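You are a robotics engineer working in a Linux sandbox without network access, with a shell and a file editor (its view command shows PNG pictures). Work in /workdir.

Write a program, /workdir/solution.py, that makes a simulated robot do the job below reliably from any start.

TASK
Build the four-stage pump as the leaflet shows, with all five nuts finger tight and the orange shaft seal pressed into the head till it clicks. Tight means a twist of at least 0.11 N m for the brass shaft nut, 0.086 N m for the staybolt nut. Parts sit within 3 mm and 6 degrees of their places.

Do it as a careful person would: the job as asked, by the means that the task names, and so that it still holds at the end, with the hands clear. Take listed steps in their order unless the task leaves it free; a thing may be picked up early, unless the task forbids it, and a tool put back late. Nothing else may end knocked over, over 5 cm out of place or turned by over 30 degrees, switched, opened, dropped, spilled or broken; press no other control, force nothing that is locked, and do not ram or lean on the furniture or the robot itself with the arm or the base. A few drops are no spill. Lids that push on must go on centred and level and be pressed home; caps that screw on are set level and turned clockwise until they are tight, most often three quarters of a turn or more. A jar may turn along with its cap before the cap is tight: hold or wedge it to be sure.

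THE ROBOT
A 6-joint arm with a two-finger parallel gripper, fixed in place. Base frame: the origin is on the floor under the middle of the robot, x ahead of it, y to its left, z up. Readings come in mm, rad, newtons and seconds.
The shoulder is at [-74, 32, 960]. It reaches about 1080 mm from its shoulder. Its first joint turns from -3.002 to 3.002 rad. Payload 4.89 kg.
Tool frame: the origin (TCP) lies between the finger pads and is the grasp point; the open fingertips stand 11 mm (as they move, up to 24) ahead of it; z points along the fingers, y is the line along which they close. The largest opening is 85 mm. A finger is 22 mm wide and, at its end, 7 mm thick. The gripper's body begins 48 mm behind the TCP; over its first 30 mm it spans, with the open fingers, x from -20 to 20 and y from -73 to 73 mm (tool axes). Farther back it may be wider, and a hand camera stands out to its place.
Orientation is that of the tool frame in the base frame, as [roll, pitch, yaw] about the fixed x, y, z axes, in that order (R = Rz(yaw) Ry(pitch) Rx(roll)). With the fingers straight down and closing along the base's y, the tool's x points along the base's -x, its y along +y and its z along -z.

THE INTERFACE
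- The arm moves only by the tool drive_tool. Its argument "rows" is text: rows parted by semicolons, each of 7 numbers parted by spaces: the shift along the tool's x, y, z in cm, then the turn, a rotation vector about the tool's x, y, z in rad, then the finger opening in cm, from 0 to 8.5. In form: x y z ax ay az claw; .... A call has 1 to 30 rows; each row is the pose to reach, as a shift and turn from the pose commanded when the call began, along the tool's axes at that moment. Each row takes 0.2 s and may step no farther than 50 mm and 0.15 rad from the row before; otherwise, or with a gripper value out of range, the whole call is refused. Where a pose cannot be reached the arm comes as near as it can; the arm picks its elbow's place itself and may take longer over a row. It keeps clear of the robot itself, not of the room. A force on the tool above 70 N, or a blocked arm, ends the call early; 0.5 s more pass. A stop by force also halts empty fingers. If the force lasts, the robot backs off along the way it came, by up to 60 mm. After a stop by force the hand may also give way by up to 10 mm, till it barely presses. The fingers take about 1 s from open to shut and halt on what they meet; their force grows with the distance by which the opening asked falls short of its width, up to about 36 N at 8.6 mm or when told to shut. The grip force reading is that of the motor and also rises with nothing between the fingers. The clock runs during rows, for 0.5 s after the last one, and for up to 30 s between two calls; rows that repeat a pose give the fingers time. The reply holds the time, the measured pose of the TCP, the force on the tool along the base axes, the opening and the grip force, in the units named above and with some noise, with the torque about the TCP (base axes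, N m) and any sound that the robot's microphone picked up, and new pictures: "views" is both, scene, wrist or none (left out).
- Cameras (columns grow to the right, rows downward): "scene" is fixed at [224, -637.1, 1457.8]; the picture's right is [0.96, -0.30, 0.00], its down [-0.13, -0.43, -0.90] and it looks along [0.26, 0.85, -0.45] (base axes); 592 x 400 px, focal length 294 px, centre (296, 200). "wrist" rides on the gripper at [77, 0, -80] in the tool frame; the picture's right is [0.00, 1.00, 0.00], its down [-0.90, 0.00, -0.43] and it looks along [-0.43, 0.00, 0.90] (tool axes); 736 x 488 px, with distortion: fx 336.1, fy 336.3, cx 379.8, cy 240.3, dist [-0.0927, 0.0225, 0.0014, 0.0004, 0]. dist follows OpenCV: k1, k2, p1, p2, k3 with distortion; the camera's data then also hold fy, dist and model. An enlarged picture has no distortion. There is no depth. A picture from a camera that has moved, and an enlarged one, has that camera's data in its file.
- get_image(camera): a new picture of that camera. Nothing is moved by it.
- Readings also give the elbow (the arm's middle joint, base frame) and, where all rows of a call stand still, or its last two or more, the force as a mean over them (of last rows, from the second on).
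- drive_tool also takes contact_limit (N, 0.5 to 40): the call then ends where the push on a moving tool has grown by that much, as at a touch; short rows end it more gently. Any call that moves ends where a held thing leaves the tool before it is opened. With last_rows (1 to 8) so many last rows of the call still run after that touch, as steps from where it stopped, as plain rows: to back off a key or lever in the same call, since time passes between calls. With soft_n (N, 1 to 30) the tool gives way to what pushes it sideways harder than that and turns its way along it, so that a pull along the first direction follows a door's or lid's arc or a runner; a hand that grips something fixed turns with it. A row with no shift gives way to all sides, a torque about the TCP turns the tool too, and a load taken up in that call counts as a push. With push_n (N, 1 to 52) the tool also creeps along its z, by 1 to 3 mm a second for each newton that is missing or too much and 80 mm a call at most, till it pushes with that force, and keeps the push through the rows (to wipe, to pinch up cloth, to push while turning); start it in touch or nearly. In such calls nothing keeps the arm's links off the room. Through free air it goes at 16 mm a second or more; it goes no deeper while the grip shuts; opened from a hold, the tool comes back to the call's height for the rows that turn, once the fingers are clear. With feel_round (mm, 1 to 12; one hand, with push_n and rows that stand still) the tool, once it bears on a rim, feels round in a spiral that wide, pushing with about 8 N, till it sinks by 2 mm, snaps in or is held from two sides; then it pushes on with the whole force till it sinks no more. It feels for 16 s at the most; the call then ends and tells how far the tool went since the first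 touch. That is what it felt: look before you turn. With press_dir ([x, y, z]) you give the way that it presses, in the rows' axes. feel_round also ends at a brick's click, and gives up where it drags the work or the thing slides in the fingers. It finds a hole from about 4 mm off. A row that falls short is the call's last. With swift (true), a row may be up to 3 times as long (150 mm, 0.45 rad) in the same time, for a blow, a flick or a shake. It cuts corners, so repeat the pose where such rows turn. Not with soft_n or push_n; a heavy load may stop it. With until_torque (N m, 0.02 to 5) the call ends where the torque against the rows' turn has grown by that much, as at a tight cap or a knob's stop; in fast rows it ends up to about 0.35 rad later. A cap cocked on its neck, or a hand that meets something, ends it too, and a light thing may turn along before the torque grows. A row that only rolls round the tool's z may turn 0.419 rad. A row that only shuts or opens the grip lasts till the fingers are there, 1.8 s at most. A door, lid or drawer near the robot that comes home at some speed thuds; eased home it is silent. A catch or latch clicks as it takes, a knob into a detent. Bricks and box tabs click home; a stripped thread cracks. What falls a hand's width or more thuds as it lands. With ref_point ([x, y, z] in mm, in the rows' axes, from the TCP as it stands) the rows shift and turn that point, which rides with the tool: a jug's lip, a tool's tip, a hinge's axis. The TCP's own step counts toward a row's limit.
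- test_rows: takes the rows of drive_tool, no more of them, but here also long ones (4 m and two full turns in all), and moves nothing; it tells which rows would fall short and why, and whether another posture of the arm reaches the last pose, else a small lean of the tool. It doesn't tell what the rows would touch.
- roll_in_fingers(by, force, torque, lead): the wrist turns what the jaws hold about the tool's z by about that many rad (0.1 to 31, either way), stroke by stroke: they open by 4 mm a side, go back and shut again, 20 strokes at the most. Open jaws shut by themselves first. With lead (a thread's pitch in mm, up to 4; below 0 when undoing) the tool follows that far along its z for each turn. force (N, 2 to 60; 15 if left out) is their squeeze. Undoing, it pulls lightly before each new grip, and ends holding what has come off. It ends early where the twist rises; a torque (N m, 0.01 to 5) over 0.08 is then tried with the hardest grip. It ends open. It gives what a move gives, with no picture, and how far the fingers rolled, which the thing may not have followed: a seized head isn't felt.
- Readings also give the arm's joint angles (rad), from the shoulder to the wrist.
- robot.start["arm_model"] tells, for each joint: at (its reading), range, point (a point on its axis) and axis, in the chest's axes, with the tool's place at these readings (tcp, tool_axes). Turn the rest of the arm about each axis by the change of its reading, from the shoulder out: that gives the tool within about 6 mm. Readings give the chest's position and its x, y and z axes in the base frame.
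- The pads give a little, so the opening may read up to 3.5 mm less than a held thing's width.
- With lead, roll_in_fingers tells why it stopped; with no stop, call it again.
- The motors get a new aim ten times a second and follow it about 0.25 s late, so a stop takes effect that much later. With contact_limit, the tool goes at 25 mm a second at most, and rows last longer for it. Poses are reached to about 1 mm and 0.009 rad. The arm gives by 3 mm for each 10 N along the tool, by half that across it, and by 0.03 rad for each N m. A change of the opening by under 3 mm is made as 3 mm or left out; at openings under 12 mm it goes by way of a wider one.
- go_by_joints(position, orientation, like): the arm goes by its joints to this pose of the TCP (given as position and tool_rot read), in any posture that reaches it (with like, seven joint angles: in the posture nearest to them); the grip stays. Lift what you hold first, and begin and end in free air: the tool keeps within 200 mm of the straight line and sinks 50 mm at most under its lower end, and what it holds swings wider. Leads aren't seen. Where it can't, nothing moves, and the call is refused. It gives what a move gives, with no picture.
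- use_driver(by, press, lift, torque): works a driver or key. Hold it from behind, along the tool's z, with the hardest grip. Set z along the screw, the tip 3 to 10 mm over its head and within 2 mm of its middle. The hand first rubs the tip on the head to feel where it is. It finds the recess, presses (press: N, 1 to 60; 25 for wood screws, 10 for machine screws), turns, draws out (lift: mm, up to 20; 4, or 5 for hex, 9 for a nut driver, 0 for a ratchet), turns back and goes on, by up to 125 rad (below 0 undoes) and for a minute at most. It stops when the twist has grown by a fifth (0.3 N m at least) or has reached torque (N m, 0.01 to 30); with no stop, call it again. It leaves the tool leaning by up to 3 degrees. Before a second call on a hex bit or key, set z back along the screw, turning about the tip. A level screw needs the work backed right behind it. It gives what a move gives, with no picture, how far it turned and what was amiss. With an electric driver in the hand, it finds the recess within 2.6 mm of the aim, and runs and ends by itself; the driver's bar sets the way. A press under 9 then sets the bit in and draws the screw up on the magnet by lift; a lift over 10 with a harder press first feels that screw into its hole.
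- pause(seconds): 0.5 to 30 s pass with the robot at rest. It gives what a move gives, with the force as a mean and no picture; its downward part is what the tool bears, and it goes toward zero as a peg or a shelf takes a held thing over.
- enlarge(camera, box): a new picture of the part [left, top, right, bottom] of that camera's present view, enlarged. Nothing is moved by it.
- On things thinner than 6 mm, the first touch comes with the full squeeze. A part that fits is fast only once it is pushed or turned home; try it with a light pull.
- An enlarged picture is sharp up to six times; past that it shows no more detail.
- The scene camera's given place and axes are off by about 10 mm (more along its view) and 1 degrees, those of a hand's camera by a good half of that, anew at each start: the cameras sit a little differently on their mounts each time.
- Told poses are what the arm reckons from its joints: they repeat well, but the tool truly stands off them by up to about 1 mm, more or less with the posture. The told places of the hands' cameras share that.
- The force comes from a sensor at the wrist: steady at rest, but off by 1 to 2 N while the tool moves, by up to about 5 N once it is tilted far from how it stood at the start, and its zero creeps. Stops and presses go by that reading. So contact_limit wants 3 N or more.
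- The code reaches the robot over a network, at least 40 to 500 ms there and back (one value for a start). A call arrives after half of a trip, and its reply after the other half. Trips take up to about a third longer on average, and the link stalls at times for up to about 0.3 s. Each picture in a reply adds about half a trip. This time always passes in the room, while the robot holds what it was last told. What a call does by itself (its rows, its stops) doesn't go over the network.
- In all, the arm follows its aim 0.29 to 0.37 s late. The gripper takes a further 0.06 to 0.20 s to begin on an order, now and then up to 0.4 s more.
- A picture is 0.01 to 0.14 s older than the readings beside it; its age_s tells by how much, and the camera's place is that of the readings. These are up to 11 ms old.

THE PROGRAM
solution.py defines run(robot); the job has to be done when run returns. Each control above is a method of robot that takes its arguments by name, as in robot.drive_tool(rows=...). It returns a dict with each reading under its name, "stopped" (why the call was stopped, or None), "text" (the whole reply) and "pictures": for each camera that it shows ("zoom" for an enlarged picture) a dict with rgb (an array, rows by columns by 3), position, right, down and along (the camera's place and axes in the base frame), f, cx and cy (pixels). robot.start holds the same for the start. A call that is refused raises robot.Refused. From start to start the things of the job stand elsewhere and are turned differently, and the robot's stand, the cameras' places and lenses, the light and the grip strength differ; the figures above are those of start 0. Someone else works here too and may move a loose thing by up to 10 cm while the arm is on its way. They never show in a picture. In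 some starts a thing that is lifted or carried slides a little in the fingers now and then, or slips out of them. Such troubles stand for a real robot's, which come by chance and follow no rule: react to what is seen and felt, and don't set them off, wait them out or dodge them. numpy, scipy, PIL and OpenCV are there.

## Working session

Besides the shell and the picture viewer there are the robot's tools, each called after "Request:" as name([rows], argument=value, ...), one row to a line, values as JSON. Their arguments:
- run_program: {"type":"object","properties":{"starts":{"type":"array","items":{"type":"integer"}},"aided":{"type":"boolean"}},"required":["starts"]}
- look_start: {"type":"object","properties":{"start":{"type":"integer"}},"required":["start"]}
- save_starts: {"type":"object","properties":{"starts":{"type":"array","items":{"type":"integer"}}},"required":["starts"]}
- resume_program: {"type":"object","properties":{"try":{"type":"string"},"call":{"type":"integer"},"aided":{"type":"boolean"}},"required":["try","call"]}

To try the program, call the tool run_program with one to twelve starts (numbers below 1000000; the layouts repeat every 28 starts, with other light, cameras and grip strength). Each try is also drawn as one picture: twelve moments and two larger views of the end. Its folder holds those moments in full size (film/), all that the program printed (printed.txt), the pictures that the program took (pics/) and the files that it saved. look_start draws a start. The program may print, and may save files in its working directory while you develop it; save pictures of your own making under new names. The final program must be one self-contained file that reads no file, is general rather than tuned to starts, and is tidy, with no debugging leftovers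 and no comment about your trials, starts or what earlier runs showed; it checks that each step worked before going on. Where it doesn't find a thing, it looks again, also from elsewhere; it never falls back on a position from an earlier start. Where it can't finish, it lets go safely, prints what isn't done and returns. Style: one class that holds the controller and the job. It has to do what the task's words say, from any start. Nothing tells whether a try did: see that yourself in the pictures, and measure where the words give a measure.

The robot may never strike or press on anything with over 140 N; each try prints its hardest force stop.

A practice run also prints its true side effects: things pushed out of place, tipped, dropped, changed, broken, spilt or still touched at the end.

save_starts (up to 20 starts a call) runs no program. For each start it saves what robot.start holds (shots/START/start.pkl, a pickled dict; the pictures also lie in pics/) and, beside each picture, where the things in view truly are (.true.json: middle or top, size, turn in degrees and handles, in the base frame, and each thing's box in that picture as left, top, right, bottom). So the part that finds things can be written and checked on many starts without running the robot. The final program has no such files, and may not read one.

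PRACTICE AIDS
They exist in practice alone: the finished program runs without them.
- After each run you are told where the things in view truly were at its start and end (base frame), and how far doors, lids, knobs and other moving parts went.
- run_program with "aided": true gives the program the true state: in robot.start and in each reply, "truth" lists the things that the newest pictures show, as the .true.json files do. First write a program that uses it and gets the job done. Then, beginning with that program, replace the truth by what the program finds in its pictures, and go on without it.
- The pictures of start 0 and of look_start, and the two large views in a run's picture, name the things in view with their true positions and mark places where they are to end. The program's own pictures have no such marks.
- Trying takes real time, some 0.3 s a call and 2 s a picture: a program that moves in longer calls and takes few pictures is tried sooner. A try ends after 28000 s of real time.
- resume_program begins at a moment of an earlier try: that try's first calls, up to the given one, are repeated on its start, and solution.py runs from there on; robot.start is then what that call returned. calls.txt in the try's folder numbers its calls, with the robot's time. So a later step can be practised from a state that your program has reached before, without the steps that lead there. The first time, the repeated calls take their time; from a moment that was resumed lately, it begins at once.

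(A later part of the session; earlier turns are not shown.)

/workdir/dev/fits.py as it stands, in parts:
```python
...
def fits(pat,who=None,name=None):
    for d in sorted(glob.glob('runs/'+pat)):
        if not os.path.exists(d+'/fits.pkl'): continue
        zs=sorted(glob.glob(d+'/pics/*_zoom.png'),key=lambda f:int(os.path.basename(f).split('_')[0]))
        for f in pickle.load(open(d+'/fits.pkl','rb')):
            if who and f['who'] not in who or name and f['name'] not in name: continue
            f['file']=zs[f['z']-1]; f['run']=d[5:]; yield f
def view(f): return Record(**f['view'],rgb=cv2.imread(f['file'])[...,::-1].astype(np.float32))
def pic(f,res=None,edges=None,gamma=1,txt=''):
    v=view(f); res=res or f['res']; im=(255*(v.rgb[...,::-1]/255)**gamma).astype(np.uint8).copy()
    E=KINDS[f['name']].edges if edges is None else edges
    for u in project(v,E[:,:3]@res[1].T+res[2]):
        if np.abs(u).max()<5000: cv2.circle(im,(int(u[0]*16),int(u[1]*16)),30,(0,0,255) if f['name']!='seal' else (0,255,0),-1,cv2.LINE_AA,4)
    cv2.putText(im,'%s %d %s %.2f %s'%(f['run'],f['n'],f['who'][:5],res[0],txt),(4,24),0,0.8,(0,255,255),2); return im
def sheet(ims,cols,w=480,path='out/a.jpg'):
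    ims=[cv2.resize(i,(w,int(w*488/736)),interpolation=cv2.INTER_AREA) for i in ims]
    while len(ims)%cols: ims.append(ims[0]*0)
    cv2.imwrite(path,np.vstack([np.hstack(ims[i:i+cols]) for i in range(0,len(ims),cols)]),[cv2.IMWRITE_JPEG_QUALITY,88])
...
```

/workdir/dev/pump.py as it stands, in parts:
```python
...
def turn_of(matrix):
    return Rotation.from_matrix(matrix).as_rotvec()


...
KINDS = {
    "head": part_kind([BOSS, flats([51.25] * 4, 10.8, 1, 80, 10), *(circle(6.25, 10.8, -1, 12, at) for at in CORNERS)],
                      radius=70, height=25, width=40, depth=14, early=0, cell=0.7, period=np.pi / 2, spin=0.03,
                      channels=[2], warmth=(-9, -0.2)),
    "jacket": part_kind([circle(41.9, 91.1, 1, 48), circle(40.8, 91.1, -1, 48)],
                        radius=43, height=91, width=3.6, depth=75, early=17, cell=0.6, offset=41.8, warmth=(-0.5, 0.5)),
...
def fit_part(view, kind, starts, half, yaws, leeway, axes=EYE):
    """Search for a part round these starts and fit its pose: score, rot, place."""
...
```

Request:
run_program(starts=[57,60,61,62,63,64,65,66,67,68,69,70], aided=false)

```text
start 57: the program ran to its end; ended at 1790 s after 578 calls; force stops 0; side effects: none; picture: runs/037_start57/film.png
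truly, at the start (base frame, mm): stage chamber middle [550.0, 702.0, 753.0], turned -172.0 degrees; stage impeller middle [813.0, 533.0, 746.0], turned -38.0 degrees; spacer sleeve middle [338.0, 502.0, 745.0], turned -34.0 degrees; stage chamber middle [281.0, 872.0, 753.0], turned 178.0 degrees; stage impeller middle [827.0, 341.0, 746.0], turned -147.0 degrees; spacer sleeve middle [128.0, 711.0, 745.0], turned 36.0 degrees; stage chamber middle [251.0, 694.0, 753.0], turned -151.0 degrees; stage impeller middle [464.0, 333.0, 746.0], turned -144.0 degrees; spacer sleeve middle [156.0, 859.0, 745.0], turned -137.0 degrees; stage chamber middle [121.0, 956.0, 753.0], turned -43.0 degrees; stage impeller middle [655.0, 371.0, 746.0], turned 103.0 degrees; outer jacket middle [447.0, 820.0, 786.0], turned 53.0 degrees; pump head middle [657.0, 602.0, 752.0], turned 30.0 degrees; brass shaft nut middle [140.0, 643.0, 745.0], turned -10.0 degrees; orange shaft seal middle [542.0, 405.0, 745.0], turned 140.0 degrees; staybolt nut middle [576.0, 343.0, 745.0], turned -21.0 degrees
truly, at the end (base frame, mm): outer jacket middle [435.0, 576.0, 829.0], turned 41.0 degrees; pump head middle [435.0, 577.0, 884.0], turned 45.0 degrees; orange shaft seal middle [435.0, 577.0, 897.0], turned 156.0 degrees; staybolt nut middle [378.0, 576.0, 889.0], turned 155.0 degrees; staybolt nut middle [435.0, 633.0, 889.0], turned -66.0 degrees; staybolt nut middle [435.0, 520.0, 889.0], turned -59.0 degrees; staybolt nut middle [491.0, 576.0, 889.0], turned 88.0 degrees
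The pump is built.
['12:the jacket sits badly in the fingers'] 3:0.22 1:0.27 3:0.38 3:0.24 4:0.25

start 60: the program ran to its end; ended at 1662 s after 577 calls; force stops 0; side effects: none; picture: runs/037_start60/film.png
truly, at the start (base frame, mm): stage chamber middle [613.0, 449.0, 753.0], turned 80.0 degrees; stage impeller middle [744.0, 209.0, 746.0], turned -91.0 degrees; spacer sleeve middle [495.0, 412.0, 745.0], turned -122.0 degrees; stage chamber middle [240.0, 560.0, 753.0], turned 44.0 degrees; stage impeller middle [454.0, 342.0, 746.0], turned -31.0 degrees; spacer sleeve middle [322.0, 503.0, 745.0], turned -136.0 degrees; stage chamber middle [116.0, 762.0, 753.0], turned -119.0 degrees; stage impeller middle [538.0, 264.0, 746.0], turned -179.0 degrees; spacer sleeve middle [529.0, 757.0, 745.0], turned -165.0 degrees; stage chamber middle [264.0, 737.0, 753.0], turned 12.0 degrees; stage impeller middle [362.0, 440.0, 746.0], turned -8.0 degrees; outer jacket middle [346.0, 629.0, 786.0], turned -104.0 degrees; pump head middle [645.0, 622.0, 752.0], turned 150.0 degrees; brass shaft nut middle [377.0, 814.0, 745.0], turned 149.0 degrees; orange shaft seal middle [769.0, 502.0, 745.0], turned -48.0 degrees; staybolt nut middle [757.0, 432.0, 745.0], turned 4.0 degrees
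truly, at the end (base frame, mm): outer jacket middle [470.0, 541.0, 829.0], turned -119.0 degrees; pump head middle [471.0, 541.0, 884.0], turned 135.0 degrees; orange shaft seal middle [471.0, 541.0, 897.0], turned -26.0 degrees; staybolt nut middle [470.0, 598.0, 889.0], turned 178.0 degrees; staybolt nut middle [527.0, 541.0, 889.0], turned 148.0 degrees; staybolt nut middle [414.0, 541.0, 889.0], turned -86.0 degrees; staybolt nut middle [470.0, 484.0, 889.0], turned 3.0 degrees
The pump is built.
['10:the impeller slipped out of the fingers'] 3:0.23 1:0.26 7:0.30 2:0.25 4:0.24 1:0.30

start 61: the program ran to its end; ended at 1752 s after 588 calls; force stops 0; side effects: none; picture: runs/037_start61/film.png
truly, at the start (base frame, mm): stage chamber middle [383.0, 485.0, 753.0], turned 89.0 degrees; stage impeller middle [496.0, 366.0, 746.0], turned 52.0 degrees; spacer sleeve middle [421.0, 716.0, 745.0], turned 179.0 degrees; stage chamber middle [523.0, 815.0, 753.0], turned -133.0 degrees; stage impeller middle [998.0, 247.0, 746.0], turned 53.0 degrees; spacer sleeve middle [384.0, 752.0, 745.0], turned -108.0 degrees; stage chamber middle [476.0, 662.0, 753.0], turned 134.0 degrees; stage impeller middle [903.0, 340.0, 746.0], turned -130.0 degrees; spacer sleeve middle [333.0, 660.0, 745.0], turned 35.0 degrees; stage chamber middle [663.0, 653.0, 753.0], turned -167.0 degrees; stage impeller middle [692.0, 456.0, 746.0], turned 133.0 degrees; outer jacket middle [344.0, 852.0, 786.0], turned -103.0 degrees; pump head middle [832.0, 476.0, 752.0], turned 64.0 degrees; brass shaft nut middle [468.0, 868.0, 745.0], turned -19.0 degrees; orange shaft seal middle [862.0, 180.0, 745.0], turned -88.0 degrees; staybolt nut middle [864.0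, 246.0, 745.0], turned -165.0 degrees
truly, at the end (base frame, mm): outer jacket middle [576.0, 506.0, 829.0], turned -127.0 degrees; pump head middle [576.0, 506.0, 884.0], turned 45.0 degrees; orange shaft seal middle [576.0, 506.0, 897.0], turned -39.0 degrees; staybolt nut middle [576.0, 562.0, 889.0], turned -5.0 degrees; staybolt nut middle [576.0, 449.0, 889.0], turned -117.0 degrees; staybolt nut middle [520.0, 506.0, 889.0], turned -86.0 degrees; staybolt nut middle [633.0, 506.0, 889.0], turned -32.0 degrees
The pump is built.
[] 5:0.22 2:0.27 1:0.22 3:0.22 3:0.24

start 62: the program ran to its end; ended at 1698 s after 579 calls; force stops 0; side effects: none; picture: runs/037_start62/film.png
truly, at the start (base frame, mm): stage chamber middle [76.0, 770.0, 753.0], turned -117.0 degrees; stage impeller middle [668.0, 236.0, 746.0], turned 157.0 degrees; stage chamber middle [396.0, 942.0, 753.0], turned -3.0 degrees; stage impeller middle [343.0, 447.0, 746.0], turned 103.0 degrees; spacer sleeve middle [526.0, 648.0, 745.0], turned 121.0 degrees; stage chamber middle [329.0, 827.0, 753.0], turned -49.0 degrees; stage impeller middle [783.0, 371.0, 746.0], turned 22.0 degrees; spacer sleeve middle [410.0, 748.0, 745.0], turned 145.0 degrees; stage chamber middle [253.0, 652.0, 753.0], turned -108.0 degrees; stage impeller middle [537.0, 360.0, 746.0], turned 8.0 degrees; outer jacket middle [99.0, 911.0, 786.0], turned 43.0 degrees; pump head middle [840.0, 253.0, 752.0], turned -62.0 degrees; brass shaft nut middle [295.0, 560.0, 745.0], turned -173.0 degrees; orange shaft seal middle [473.0, 701.0, 745.0], turned -47.0 degrees; staybolt nut middle [558.0, 758.0, 745.0], turned 162.0 degrees; staybolt nut middle [609.0, 300.0, 745.0],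 turned 48.0 degrees
truly, at the end (base frame, mm): outer jacket middle [435.0, 577.0, 829.0], turned -10.0 degrees; pump head middle [435.0, 577.0, 884.0], turned -45.0 degrees; orange shaft seal middle [435.0, 577.0, 897.0], turned -31.0 degrees; staybolt nut middle [435.0, 520.0, 889.0], turned -58.0 degrees; staybolt nut middle [491.0, 576.0, 889.0], turned -151.0 degrees; staybolt nut middle [378.0, 576.0, 889.0], turned -146.0 degrees; staybolt nut middle [435.0, 633.0, 889.0], turned 55.0 degrees
The pump is built.
['0:the fingers were stopped above the chamber', "6:the chamber isn't where it was"] 6:0.25 1:0.33 1:0.24 1:0.23 3:0.22

start 63: the program ran to its end; ended at 1726 s after 647 calls; force stops 0; side effects: none; picture: runs/037_start63/film.png
truly, at the start (base frame, mm): stage chamber middle [618.0, -370.0, 753.0], turned 173.0 degrees; stage impeller middle [279.0, -326.0, 746.0], turned 159.0 degrees; spacer sleeve middle [303.0, -494.0, 745.0], turned 157.0 degrees; stage chamber middle [548.0, -112.0, 753.0], turned -109.0 degrees; stage impeller middle [387.0, -551.0, 746.0], turned -43.0 degrees; spacer sleeve middle [279.0, -120.0, 745.0], turned 2.0 degrees; stage chamber middle [502.0, -241.0, 753.0], turned 13.0 degrees; stage impeller middle [296.0, -231.0, 746.0], turned 151.0 degrees; stage chamber middle [370.0, -118.0, 753.0], turned -72.0 degrees; stage impeller middle [487.0, -696.0, 746.0], turned -16.0 degrees; outer jacket middle [475.0, 10.0, 786.0], turned 173.0 degrees; pump head middle [553.0, -543.0, 752.0], turned 52.0 degrees; brass shaft nut middle [610.0, 54.0, 745.0], turned -88.0 degrees; orange shaft seal middle [256.0, -486.0, 745.0], turned -177.0 degrees; staybolt nut middle [524.0, -796.0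, 745.0], turned 35.0 degrees; staybolt nut middle [338.0, -794.0, 745.0], turned 16.0 degrees
truly, at the end (base frame, mm): outer jacket middle [415.0, -400.0, 829.0], turned -176.0 degrees; pump head middle [416.0, -400.0, 884.0], turned 90.0 degrees; orange shaft seal middle [416.0, -400.0, 897.0], turned -97.0 degrees; staybolt nut middle [375.0, -440.0, 889.0], turned -103.0 degrees; staybolt nut middle [455.0, -360.0, 889.0], turned -108.0 degrees; staybolt nut middle [455.0, -440.0, 889.0], turned 106.0 degrees; staybolt nut middle [375.0, -360.0, 889.0], turned -131.0 degrees
The pump is built.
['2:the sleeve slipped out of the fingers', '9:the chamber slipped out of the fingers'] 2:0.22 3:0.26 1:0.26 2:0.23 10:0.18

start 64: the program ran to its end; ended at 1811 s after 600 calls; force stops 0; side effects: none; picture: runs/037_start64/film.png
truly, at the start (base frame, mm): stage chamber middle [415.0, 724.0, 753.0], turned -130.0 degrees; stage impeller middle [640.0, 651.0, 746.0], turned 67.0 degrees; spacer sleeve middle [193.0, 732.0, 745.0], turned 123.0 degrees; stage chamber middle [503.0, 793.0, 753.0], turned 76.0 degrees; stage impeller middle [624.0, 230.0, 746.0], turned 63.0 degrees; spacer sleeve middle [484.0, 362.0, 745.0], turned 82.0 degrees; stage chamber middle [354.0, 465.0, 753.0], turned -85.0 degrees; stage impeller middle [671.0, 311.0, 746.0], turned 143.0 degrees; spacer sleeve middle [195.0, 798.0, 745.0], turned -86.0 degrees; stage chamber middle [148.0, 659.0, 753.0], turned -9.0 degrees; stage impeller middle [557.0, 383.0, 746.0], turned -149.0 degrees; outer jacket middle [351.0, 981.0, 786.0], turned -23.0 degrees; pump head middle [692.0, 523.0, 752.0], turned -31.0 degrees; brass shaft nut middle [271.0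, 597.0, 745.0], turned -143.0 degrees; orange shaft seal middle [399.0, 359.0, 745.0], turned -166.0 degrees; staybolt nut middle [866.0, 268.0, 745.0], turned 61.0 degrees
truly, at the end (base frame, mm): outer jacket middle [470.0, 541.0, 829.0], turned -56.0 degrees; pump head middle [471.0, 541.0, 884.0], turned -45.0 degrees; orange shaft seal middle [471.0, 541.0, 897.0], turned -139.0 degrees; staybolt nut middle [414.0, 541.0, 889.0], turned -25.0 degrees; staybolt nut middle [470.0, 598.0, 889.0], turned -125.0 degrees; staybolt nut middle [527.0, 541.0, 889.0], turned -30.0 degrees; staybolt nut middle [470.0, 484.0, 889.0], turned 120.0 degrees
The pump is built.
[] 5:0.23 2:0.29 2:0.26 3:0.24 4:0.22

start 65: the program ran to its end; ended at 1751 s after 642 calls; force stops 0; side effects: none; picture: runs/037_start65/film.png
truly, at the start (base frame, mm): stage chamber middle [415.0, 789.0, 753.0], turned -169.0 degrees; stage impeller middle [536.0, 426.0, 746.0], turned 46.0 degrees; spacer sleeve middle [547.0, 760.0, 745.0], turned -87.0 degrees; stage chamber middle [290.0, 866.0, 753.0], turned 100.0 degrees; stage impeller middle [357.0, 336.0, 746.0], turned 62.0 degrees; spacer sleeve middle [525.0, 575.0, 745.0], turned -51.0 degrees; stage chamber middle [220.0, 546.0, 753.0], turned -134.0 degrees; stage impeller middle [736.0, 229.0, 746.0], turned -168.0 degrees; spacer sleeve middle [238.0, 668.0, 745.0], turned 135.0 degrees; stage chamber middle [187.0, 764.0, 753.0], turned -106.0 degrees; stage impeller middle [510.0, 252.0, 746.0], turned 42.0 degrees; outer jacket middle [181.0, 937.0, 786.0], turned 45.0 degrees; pump head middle [603.0, 526.0, 752.0], turned -55.0 degrees; brass shaft nut middle [296.0, 426.0, 745.0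], turned -89.0 degrees; orange shaft seal middle [532.0, 668.0, 745.0], turned 29.0 degrees; staybolt nut middle [345.0, 412.0, 745.0], turned -55.0 degrees
truly, at the end (base frame, mm): outer jacket middle [400.0, 541.0, 829.0], turned -69.0 degrees; pump head middle [400.0, 541.0, 884.0], turned -45.0 degrees; orange shaft seal middle [400.0, 541.0, 897.0], turned 24.0 degrees; staybolt nut middle [456.0, 541.0, 889.0], turned 26.0 degrees; staybolt nut middle [343.0, 541.0, 889.0], turned -146.0 degrees; staybolt nut middle [400.0, 484.0, 889.0], turned -120.0 degrees; staybolt nut middle [400.0, 598.0, 889.0], turned -63.0 degrees
The pump is built.
['9:the grip missed the chamber'] 5:0.26 1:0.26 6:0.36 2:0.27 6:0.23 2:0.35

start 66: the program ran to its end; ended at 2044 s after 600 calls; force stops 0; side effects: none; picture: runs/037_start66/film.png
truly, at the start (base frame, mm): stage chamber middle [386.0, 949.0, 753.0], turned 75.0 degrees; stage impeller middle [607.0, 303.0, 746.0], turned 34.0 degrees; spacer sleeve middle [315.0, 517.0, 745.0], turned 6.0 degrees; stage chamber middle [211.0, 605.0, 753.0], turned 31.0 degrees; stage impeller middle [625.0, 402.0, 746.0], turned -131.0 degrees; spacer sleeve middle [539.0, 733.0, 745.0], turned -177.0 degrees; stage chamber middle [415.0, 379.0, 753.0], turned -82.0 degrees; stage impeller middle [754.0, 259.0, 746.0], turned -97.0 degrees; spacer sleeve middle [423.0, 808.0, 745.0], turned 41.0 degrees; stage chamber middle [374.0, 704.0, 753.0], turned 165.0 degrees; stage impeller middle [584.0, 623.0, 746.0], turned -28.0 degrees; outer jacket middle [182.0, 785.0, 786.0], turned -63.0 degrees; pump head middle [749.0, 505.0, 752.0], turned -35.0 degrees; brass shaft nut middle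 [352.0, 552.0, 745.0], turned 75.0 degrees; orange shaft seal middle [932.0, 355.0, 745.0], turned -31.0 degrees; staybolt nut middle [850.0, 551.0, 745.0], turned -60.0 degrees
truly, at the end (base frame, mm): outer jacket middle [505.0, 506.0, 829.0], turned -85.0 degrees; pump head middle [506.0, 506.0, 884.0], turned -45.0 degrees; orange shaft seal middle [506.0, 506.0, 897.0], turned 13.0 degrees; staybolt nut middle [505.0, 449.0, 889.0], turned 62.0 degrees; staybolt nut middle [505.0, 562.0, 889.0], turned -6.0 degrees; staybolt nut middle [562.0, 506.0, 889.0], turned -91.0 degrees; staybolt nut middle [449.0, 506.0, 889.0], turned 95.0 degrees
The pump is built.
[] 5:0.25 1:0.25 1:0.26 3:0.24 3:0.24

start 67: the program ran to its end; ended at 1781 s after 575 calls; force stops 0; side effects: none; picture: runs/037_start67/film.png
truly, at the start (base frame, mm): stage chamber middle [312.0, 678.0, 753.0], turned -158.0 degrees; stage impeller middle [493.0, 737.0, 746.0], turned 14.0 degrees; spacer sleeve middle [576.0, 405.0, 745.0], turned -100.0 degrees; stage chamber middle [329.0, 843.0, 753.0], turned -29.0 degrees; stage impeller middle [779.0, 398.0, 746.0], turned -126.0 degrees; spacer sleeve middle [134.0, 769.0, 745.0], turned -43.0 degrees; stage chamber middle [230.0, 758.0, 753.0], turned -147.0 degrees; stage impeller middle [581.0, 294.0, 746.0], turned 122.0 degrees; spacer sleeve middle [33.0, 777.0, 745.0], turned 104.0 degrees; stage chamber middle [99.0, 661.0, 753.0], turned -72.0 degrees; stage impeller middle [299.0, 471.0, 746.0], turned 151.0 degrees; outer jacket middle [243.0, 969.0, 786.0], turned 19.0 degrees; pump head middle [670.0, 486.0, 752.0], turned 24.0 degrees; brass shaft nut middle [137.0, 833.0, 745.0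], turned 145.0 degrees; orange shaft seal middle [768.0, 531.0, 745.0], turned 163.0 degrees; staybolt nut middle [530.0, 666.0, 745.0], turned 86.0 degrees
truly, at the end (base frame, mm): outer jacket middle [435.0, 576.0, 829.0], turned -13.0 degrees; pump head middle [435.0, 577.0, 884.0], turned 44.0 degrees; orange shaft seal middle [435.0, 577.0, 897.0], turned 176.0 degrees; staybolt nut middle [435.0, 633.0, 889.0], turned -65.0 degrees; staybolt nut middle [435.0, 520.0, 889.0], turned 119.0 degrees; staybolt nut middle [491.0, 576.0, 889.0], turned 147.0 degrees; staybolt nut middle [378.0, 576.0, 889.0], turned -26.0 degrees
The pump is built.
[] 5:0.23 1:0.31 3:0.37 1:0.22 10:0.22

start 68: the program ran to its end; ended at 1900 s after 574 calls; force stops 0; side effects: none; picture: runs/037_start68/film.png
truly, at the start (base frame, mm): stage chamber middle [938.0, 66.0, 753.0], turned -71.0 degrees; stage impeller middle [965.0, -95.0, 746.0], turned -116.0 degrees; spacer sleeve middle [780.0, -163.0, 745.0], turned -176.0 degrees; stage chamber middle [795.0, 157.0, 753.0], turned 40.0 degrees; stage impeller middle [783.0, -412.0, 746.0], turned -40.0 degrees; spacer sleeve middle [962.0, -21.0, 745.0], turned -20.0 degrees; stage chamber middle [646.0, 27.0, 753.0], turned -159.0 degrees; stage impeller middle [712.0, -248.0, 746.0], turned 131.0 degrees; spacer sleeve middle [677.0, 213.0, 745.0], turned 110.0 degrees; stage chamber middle [710.0, 391.0, 753.0], turned -56.0 degrees; stage impeller middle [575.0, -131.0, 746.0], turned -83.0 degrees; outer jacket middle [848.0, 438.0, 786.0], turned -74.0 degrees; pump head middle [925.0, -315.0, 752.0], turned -173.0 degrees; brass shaft nut middle [612.0, 141.0, 745.0], turned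 123.0 degrees; orange shaft seal middle [967.0, -415.0, 745.0], turned 114.0 degrees; staybolt nut middle [851.0, -175.0, 745.0], turned -27.0 degrees
truly, at the end (base frame, mm): outer jacket middle [765.0, -50.0, 829.0], turned -91.0 degrees; pump head middle [765.0, -50.0, 884.0], turned 179.0 degrees; orange shaft seal middle [765.0, -50.0, 897.0], turned 152.0 degrees; staybolt nut middle [725.0, -10.0, 889.0], turned 169.0 degrees; staybolt nut middle [805.0, -10.0, 889.0], turned -170.0 degrees; staybolt nut middle [725.0, -90.0, 889.0], turned 138.0 degrees; staybolt nut middle [805.0, -90.0, 889.0], turned -17.0 degrees; leaflet middle [1129.0, 47.0, 873.0], turned -88.0 degrees
The pump is built.
['12:the jacket sits badly in the fingers'] 5:0.24 1:0.24 1:0.23 2:0.26 2:0.22

start 69: the program ran to its end; ended at 1780 s after 594 calls; force stops 0; side effects: none; picture: runs/037_start69/film.png
truly, at the start (base frame, mm): stage chamber middle [555.0, 601.0, 753.0], turned -179.0 degrees; stage impeller middle [554.0, 419.0, 746.0], turned -45.0 degrees; stage chamber middle [359.0, 849.0, 753.0], turned -34.0 degrees; stage impeller middle [543.0, 285.0, 746.0], turned -59.0 degrees; stage chamber middle [294.0, 593.0, 753.0], turned -33.0 degrees; stage impeller middle [428.0, 323.0, 746.0], turned 101.0 degrees; stage chamber middle [215.0, 692.0, 753.0], turned -1.0 degrees; stage impeller middle [739.0, 132.0, 746.0], turned 65.0 degrees; outer jacket middle [211.0, 933.0, 786.0], turned 104.0 degrees; pump head middle [673.0, 499.0, 752.0], turned 139.0 degrees; brass shaft nut middle [159.0, 528.0, 745.0], turned 26.0 degrees; orange shaft seal middle [683.0, 367.0, 745.0], turned 1.0 degrees; staybolt nut middle [633.0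, 318.0, 745.0], turned -85.0 degrees; staybolt nut middle [767.0, 298.0, 745.0], turned -95.0 degrees; staybolt nut middle [500.0, 206.0, 745.0], turned 96.0 degrees; staybolt nut middle [675.0, 297.0, 745.0], turned -58.0 degrees
truly, at the end (base frame, mm): outer jacket middle [435.0, 506.0, 829.0], turned -12.0 degrees; pump head middle [435.0, 506.0, 884.0], turned 134.0 degrees; orange shaft seal middle [435.0, 506.0, 897.0], turned 26.0 degrees; staybolt nut middle [491.0, 506.0, 889.0], turned 17.0 degrees; staybolt nut middle [435.0, 449.0, 889.0], turned 63.0 degrees; staybolt nut middle [435.0, 562.0, 889.0], turned -122.0 degrees; staybolt nut middle [378.0, 506.0, 889.0], turned 4.0 degrees; leaflet middle [667.0, 800.0, 873.0], turned -39.0 degrees
The pump is built.
['9:the fingers were stopped above the chamber', "9:the chamber isn't where it was"] 6:0.25 2:0.30 7:0.32 2:0.24 4:0.22 1:0.26

start 70: the program ran to its end; ended at 1904 s after 611 calls; force stops 0; side effects: none; picture: runs/037_start70/film.png
truly, at the start (base frame, mm): stage chamber middle [200.0, 674.0, 753.0], turned 35.0 degrees; stage impeller middle [640.0, 547.0, 746.0], turned 21.0 degrees; spacer sleeve middle [420.0, 407.0, 745.0], turned -59.0 degrees; stage chamber middle [304.0, 838.0, 753.0], turned 134.0 degrees; stage impeller middle [741.0, 358.0, 746.0], turned -127.0 degrees; spacer sleeve middle [53.0, 859.0, 745.0], turned 76.0 degrees; stage chamber middle [265.0, 483.0, 753.0], turned 159.0 degrees; stage impeller middle [170.0, 547.0, 746.0], turned 75.0 degrees; stage chamber middle [111.0, 759.0, 753.0], turned -125.0 degrees; stage impeller middle [490.0, 334.0, 746.0], turned -113.0 degrees; outer jacket middle [185.0, 975.0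, 786.0], turned 123.0 degrees; pump head middle [465.0, 702.0, 752.0], turned -80.0 degrees; brass shaft nut middle [402.0, 827.0, 745.0], turned 52.0 degrees; orange shaft seal middle [484.0, 484.0, 745.0], turned 3.0 degrees; staybolt nut middle [759.0, 520.0, 745.0], turned 110.0 degrees; staybolt nut middle [641.0, 421.0, 745.0], turned -86.0 degrees
truly, at the end (base frame, mm): outer jacket middle [364.0, 577.0, 829.0], turned 93.0 degrees; pump head middle [365.0, 577.0, 884.0], turned -45.0 degrees; orange shaft seal middle [365.0, 577.0, 897.0], turned 8.0 degrees; staybolt nut middle [364.0, 520.0, 889.0], turned -117.0 degrees; staybolt nut middle [308.0, 576.0, 889.0], turned 94.0 degrees; staybolt nut middle [421.0, 576.0, 889.0], turned -31.0 degrees; staybolt nut middle [364.0, 633.0, 889.0], turned 177.0 degrees
The pump is built.
['16:the staybolt nut slipped out of the fingers'] 4:0.25 1:0.26 7:0.32 4:0.25 4:0.24 1:0.30
```

```bash
cd /workdir; for s in 63 67 60 65 70; do echo $s; grep -h PROVE runs/037_start$s/log.txt | cut -c13-; done; for s in 57 68; do awk '/STEP 12/{p=1} /STEP 13/{exit} p' runs/037_start$s/log.txt | grep -v " drive" | sed -e 's/  */ /g' | cut -c1-170; done; grep -l leant runs/037_*/log.txt; grep -h "crack" runs/037_*/log.txt | head -3
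```

```text
63
PROVE [0.14 0.22]
PROVE [0.08 0.19 0.26]
PROVE [0.26]
PROVE [0.19 0.23]
PROVE [0.16 0.16 0.17 0.16 0.18 0.18 0.18 0.15 0.15 0.15]
67
PROVE [0.13 0.17 0.18 0.2  0.23]
PROVE [0.31]
PROVE [0.01 0.21 0.37]
PROVE [0.22]
PROVE [0.17 0.21 0.22 0.21 0.18 0.2  0.18 0.16 0.19 0.17]
60
PROVE [0.12 0.17 0.23]
PROVE [0.26]
PROVE [-0.    0.01  0.03  0.03  0.03  0.04  0.3 ]
PROVE [0.18 0.25]
PROVE [0.12 0.19 0.16 0.24]
PROVE [0.3]
65
PROVE [0.13 0.14 0.15 0.19 0.26]
PROVE [0.26]
PROVE [0.03 0.04 0.06 0.04 0.19 0.36]
PROVE [0.16 0.27]
PROVE [0.17 0.15 0.19 0.2  0.19 0.23]
PROVE [0.21 0.35]
70
PROVE [0.12 0.2  0.2  0.25]
PROVE [0.26]
PROVE [0.02 0.01 0.03 0.03 0.03 0.05 0.32]
PROVE [0.12 0.17 0.19 0.25]
PROVE [0.15 0.21 0.18 0.24]
PROVE [0.3]
 309 738.5 STEP 12 jacket
 310 738.5 PICK jacket [445.92 820.94 739.96] r 907 {'swing': 1.22, 'lean': 0.0, 'ahead': 0.0, 'direct': 1.0, 'cost': 0.59, 'opening': 19.6}
 312 743.1 fit sight jacket 0.59 [446.13 821.15 740. ] d [0.21 0.21 0.04] turn [0. 0. 0.]
 318 754.8 fit inspect_load jacket 0.10 [433.39 576.55 924.11] d [ 0.53 -0.26 2.3 ] turn [-0.04 0.17 -0. ]
 318 754.8 SETBACK the jacket sits badly in the fingers
 318 754.8 STEP 12 jacket
 318 754.8 SET DOWN
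 321 762.5 LETGO jacket [-189.04 0.62 0.2 ] held [ 0.89 -41.8 99.9 ]
 324 765.4 PICK jacket [300.21 711.06 739.96] r 751 {'swing': 1.05, 'lean': 0.0, 'ahead': 0.0, 'direct': 1.0, 'cost': 0.14, 'opening': 19.6}
 326 768.1 fit sight jacket 0.60 [299.96 712.96 739.96] d [-0.25 1.9 -0. ] turn [0. 0. 0.]
 331 778.5 fit inspect_load jacket 0.22 [434.16 577.34 924.34] d [-0.18 0.79 2.29] turn [-0.21 0.42 0. ]
 336 789.7 LETGO jacket [-0.24 0.26 60.68] held [ -0.22 -41.01 101.71]
 340 794.8 fit find_on_pump jacket 0.90 [434.35 576.43 784.82] d [-0.41 -0.48 1.36] turn [-0.03 0.12 0. ]
 340 794.8 ONPUMP [ 0.05 -0.63 1.36] yaw -14.9 []
 288 741.6 STEP 12 jacket
 289 741.6 PICK jacket [848.07 437.72 740.77] r 902 {'swing': 0.52, 'lean': 0.0, 'ahead': 0.0, 'direct': 1.0, 'cost': 0.37, 'opening': 19.6}
 291 748.6 fit sight jacket 0.64 [848.67 438.06 740.78] d [0.6 0.34 0.01] turn [0. 0. 0.]
 298 765.9 fit inspect_load jacket 0.06 [766.12 -49.98 921.42] d [-0.54 -0.32 5.27] turn [-0.04 0.28 0. ]
 298 765.9 SETBACK the jacket sits badly in the fingers
 298 765.9 STEP 12 jacket
 298 765.9 SET DOWN
 301 774.7 LETGO jacket [-189.88 0.47 0.17] held [ 0.77 -41.8 99.38]
 304 778.0 PICK jacket [765.79 140.76 740.77] r 720 {'swing': 0.35, 'lean': 0.0, 'ahead': 0.0, 'direct': 1.0, 'cost': 0.11, 'opening': 19.6}
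 306 781.1 fit sight jacket 0.70 [767.14 142.7 740.91] d [1.35 1.94 0.14] turn [0. 0. 0.]
 311 792.6 fit inspect_load jacket 0.24 [767.06 -49.24 925.39] d [-0.71 0.32 2.1 ] turn [-0.03 0.24 0. ]
 314 802.1 LETGO jacket [ 0.19 0.25 60.34] held [ -0.18 -41.48 102.46]
 318 808.0 fit find_on_pump jacket 0.85 [765.66 -49.18 785.44] d [-0.06 0.06 1.17] turn [ 0.01 -0.02 0. ]
 318 808.0 ONPUMP [-0.06 -0.06 1.17] yaw -0.0 []
```

```bash
cd /workdir && python3 - <<'E'
import sys; sys.path.insert(0,'dev')
from fits import *
F=list(fits('03[07]_*',['inspect_load'],['jacket']))
print([(f['run'][4:],round(float(f['res'][0]),2)) for f in F])
G=sorted(F,key=lambda f:f['res'][0]); sheet([pic(f) for f in G[:3]+G[-1:]],2,w=640)
E
```

```text
[('start28', 0.34), ('start30', 0.41), ('start31', 0.43), ('start34', 0.38), ('start37', 0.39), ('start46', 0.41), ('start47', 0.4), ('start51', 0.4), ('start52', 0.46), ('start53', 0.37), ('start54', 0.41), ('start55', 0.49), ('start57', 0.1), ('start57', 0.22), ('start60', 0.41), ('start61', 0.44), ('start62', 0.47), ('start63', 0.3), ('start64', 0.37), ('start65', 0.36), ('start66', 0.37), ('start67', 0.44), ('start68', 0.06), ('start68', 0.24), ('start69', 0.37), ('start70', 0.36)]
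```

View /workdir/out/a.jpg

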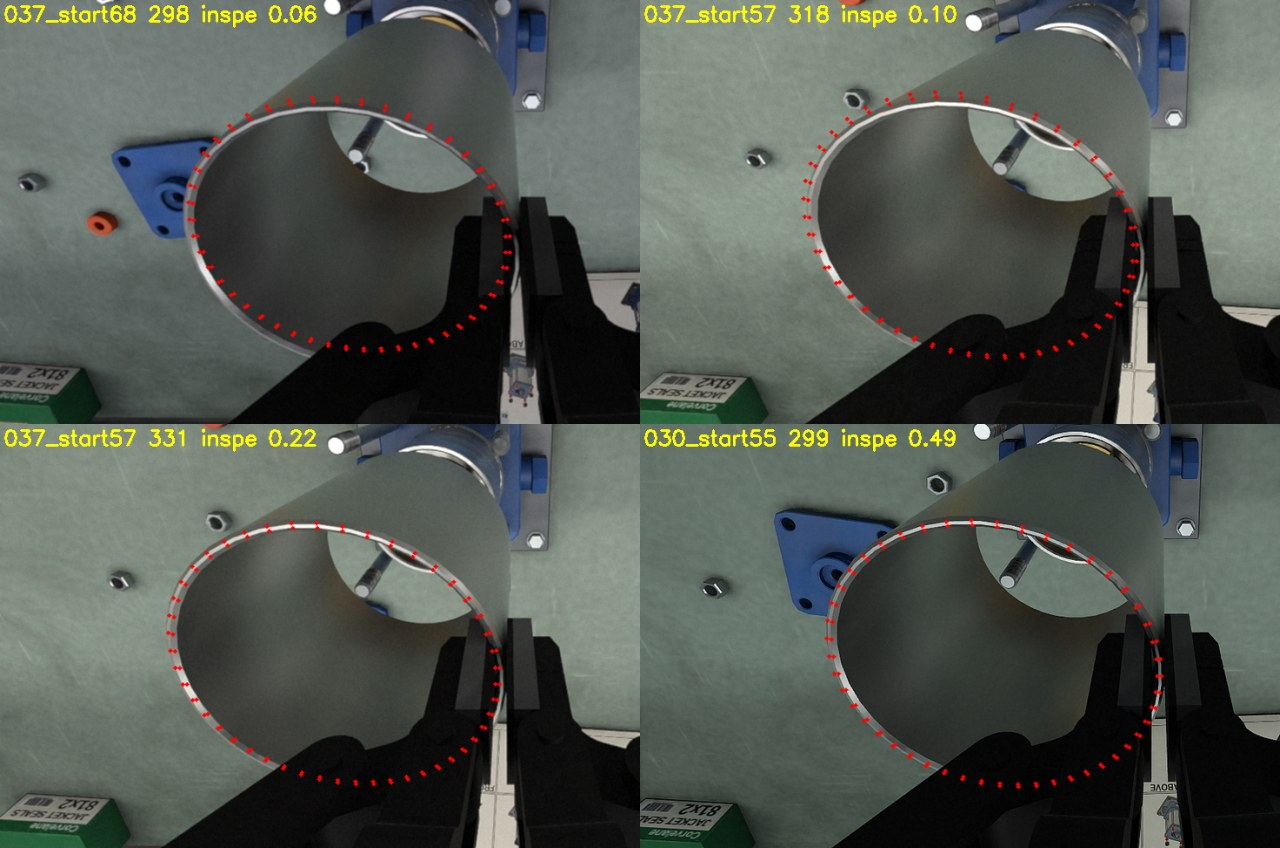

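```bash
cd /workdir && python3 - <<'E'
import sys; sys.path.insert(0,'dev')
from fits import *
for f in fits('03[07]_*',['inspect_load'],['jacket']):
    r=fit_part(view(f),KINDS['jacket'],f['starts'],3,f['yaws'],f['leeway'],f['axes'])
    print(f['run'][4:],'%.2f -> %.2f'%(f['res'][0],r[0]),(r[2]-f['res'][2])@f['axes'],np.degrees(turn_of(r[1]@f['starts'][0][0].T)@f['axes']))
E
for s in 63 67 60; do grep -h "TIGHTEN\|STEP 18" runs/037_start$s/log.txt | tr '\n' ' '; echo; done; awk '/STEP 17/{p=1} /STEP 18/{exit} p' runs/037_start63/log.txt | grep "roll\|PROVE\|ONPUMP" | sed -e 's/  */ /g' -e "s/'lead.*0.3}//" | cut -c1-150; awk '/STEP 17/{p=1} /STEP 18/{exit} p' runs/037_start63/log.txt | tail -15 | sed -e 's/  */ /g'
```

```text
start28 0.34 -> 0.34 [0. 0. 0.] [-0.04 -0.21  0.  ]
start30 0.41 -> 0.47 [ 0.04  0.56 -0.3 ] [-0.24 -0.14 -0.  ]
start31 0.43 -> 0.43 [0. 0. 0.] [ 0.04 -0.1   0.  ]
start34 0.38 -> 0.38 [-0.12  0.6   0.38] [ 0.03  0.1  -0.  ]
start37 0.39 -> 0.39 [0. 0. 0.] [-0.07 -0.1  -0.  ]
start46 0.41 -> 0.44 [ 0.15  0.45 -0.05] [-0.14  0.1  -0.  ]
start47 0.40 -> 0.42 [ 0.48  0.43 -0.64] [-0.17  0.06 -0.  ]
start51 0.40 -> 0.41 [-0.24  0.46 -0.07] [-0.28 -0.05  0.  ]
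start52 0.46 -> 0.46 [0. 0. 0.] [-0.15 -0.04  0.  ]
start53 0.37 -> 0.37 [0. 0. 0.] [-0.06  0.03  0.  ]
start54 0.41 -> 0.41 [0. 0. 0.] [-0.26  0.12 -0.  ]
start55 0.49 -> 0.49 [0. 0. 0.] [-0.04  0.09 -0.  ]
start57 0.10 -> 0.42 [-1.91  1.49 -1.88] [ 0.12 -0.13  0.  ]
start57 0.22 -> 0.41 [-0.22  0.87 -1.92] [-0.09  0.04 -0.  ]
start60 0.41 -> 0.41 [0. 0. 0.] [-0.01  0.06  0.  ]
start61 0.44 -> 0.44 [0. 0. 0.] [-0.04  0.17  0.  ]
start62 0.47 -> 0.47 [0. 0. 0.] [0.09 0.1  0.  ]
start63 0.30 -> 0.43 [-0.59  0.05  0.05] [-0.15 -0.13  0.  ]
start64 0.37 -> 0.45 [ 0.72  0.26 -1.97] [ 0.02  0.07 -0.  ]
start65 0.36 -> 0.38 [-0.96 -0.29  2.62] [-0.14 -0.    0.  ]
start66 0.37 -> 0.43 [-0.55  0.25  0.1 ] [-0.15 -0.13  0.  ]
start67 0.44 -> 0.45 [ 0.72  0.4  -0.69] [ 0.01 -0.03 -0.  ]
start68 0.06 -> 0.38 [-0.33  1.99 -5.39] [ 0.08  0.11 -0.  ]
start68 0.24 -> 0.39 [ 0.51  0.86 -1.43] [0.05 0.16 0.  ]
start69 0.37 -> 0.39 [ 0.76  2.35 -2.84] [-0.27 -0.06 -0.  ]
start70 0.36 -> 0.48 [ 0.28  0.57 -2.03] [-0.11 -0.09  0.  ]
 337  667.1 TIGHTEN  484 1421.5 TIGHTEN  624 1688.2 STEP 18 seal 
 249  624.4 TIGHTEN  411 1438.9 TIGHTEN  552 1738.6 STEP 18 seal 
 261  585.6 TIGHTEN  403 1331.0 TIGHTEN  551 1621.8 STEP 18 seal 
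 475 1287.8 roll_ {'by': 3,  [ 374.2 -440.2 918.7] F [-0.3, -0.3, -0.9] w 26.4 fingers rolled: 3.002 | strokes: 2
 479 1299.9 roll_ {'by': 27.997047515419293,  [ 374.8 -439.7 915.6] F [0.3, 0.0, -0.5] w 26.4 fingers rolled: 16.581 | strokes: 6
 480 1362.0 roll_ {'by': 11.416047515419294,  [ 374.8 -440.4 913.6] F [-0.9, 0.1, -1.0] w 26.4 fingers rolled: 11.414 | strokes: 5
 484 1421.5 ONPUMP [0.1 0.5 0.84] yaw 25.2 []
 486 1424.1 ONPUMP [-0.06 -0.43 2.26] yaw 22.1 []
 490 1429.5 roll_ {'by': 15,  [ 454.9 -439.7 912.7] F [-0.4, 0.3, -0.6] w 26.4 fingers rolled: 4.363 | strokes: 4 | stopped: the twist at the wrist ro
 493 1461.4 ONPUMP [0.35 0.46 0.6 ] yaw 23.8 []
 499 1469.1 roll_ {'by': 15,  [ 374.8 -360.4 911.8] F [-0.3, -0.3, -0.9] w 26.4 fingers rolled: 3.194 | strokes: 3 | stopped: the twist at the wrist r
 502 1493.8 ONPUMP [-0.05 0.48 0.71] yaw 25.0 []
 508 1501.4 roll_ {'by': 15,  [ 455.2 -360.2 911.5] F [-0.6, -0.2, -1.2] w 26.4 fingers rolled: 4.363 | strokes: 4 | stopped: the twist at the wrist r
 511 1531.9 ONPUMP [-0.14 0.5 0.86] yaw 25.0 []
 515 1537.3 roll_ {'by': 15,  [ 375. -440. 911.9] F [-0.3, 0.2, -1.3] w 26.4 fingers rolled: 3.194 | strokes: 3 | stopped: the twist at the wrist rose
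 519 1564.1 ONPUMP [ 0.04 -0.4 1.45] yaw -12.8 []
 539 1588.4 PROVE [0.08 0.19 0.26]
 542 1591.9 ONPUMP [ 0.45 0.47 -0.19] yaw -11.2 []
 554 1607.3 PROVE [0.26]
 557 1610.3 ONPUMP [-0.04 0.51 -0.19] yaw 12.6 []
 573 1630.2 PROVE [0.19 0.23]
 576 1633.6 ONPUMP [ 0.09 0.54 -0.12] yaw 21.5 []
 624 1688.2 PROVE [0.16 0.16 0.17 0.16 0.18 0.18 0.18 0.15 0.15 0.15]
 578 1636.5 drive [ 375.2 -440.5 924.1] F [0.1, 0.5, -1.2] w 28.9 
 579 1637.6 drive {'contact_limit': 5} [ 374.6 -439.4 911.5] F [-0.1, -0.3, -0.6] w 28.9 
 583 1642.2 drive [ 374.8 -439.9 911.7] F [0.8, -3.1, -0.9] w 16.8 
 584 1643.9 drive [ 374.9 -439.9 911.7] F [0.7, -1.6, -0.5] w 17.2 
 588 1648.1 drive [ 374.9 -439.9 911.6] F [-0.8, 1.1, -0.1] w 17.6 
 592 1652.4 drive [ 375. -439.9 911.6] F [-0.2, 0.0, -0.7] w 17.6 
 596 1656.6 drive [ 375. -439.9 911.6] F [0.3, 0.1, -0.8] w 17.9 
 600 1660.9 drive [ 375.1 -439.9 911.6] F [0.3, 0.7, 0.1] w 17.9 
 604 1665.2 drive [ 375.1 -439.9 911.6] F [-0.2, -0.8, 0.1] w 18.5 
 608 1669.5 drive [ 375.3 -440.2 911.6] F [-0.2, -0.4, -0.7] w 18.5 
 612 1673.7 drive [ 375.4 -440.2 911.6] F [-0.2, 0.7, -0.4] w 18.5 
 616 1678.0 drive [ 375.4 -440.2 911.6] F [-0.2, 0.2, -0.4] w 18.9 
 620 1682.2 drive [ 375.5 -440.2 911.6] F [-0.2, 0.2, -0.7] w 18.9 
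 624 1686.5 drive [ 375.4 -440.2 911.6] F [-0.5, 0.4, -0.6] w 28.9 
 624 1688.2 PROVE [0.16 0.16 0.17 0.16 0.18 0.18 0.18 0.15 0.15 0.15]
```

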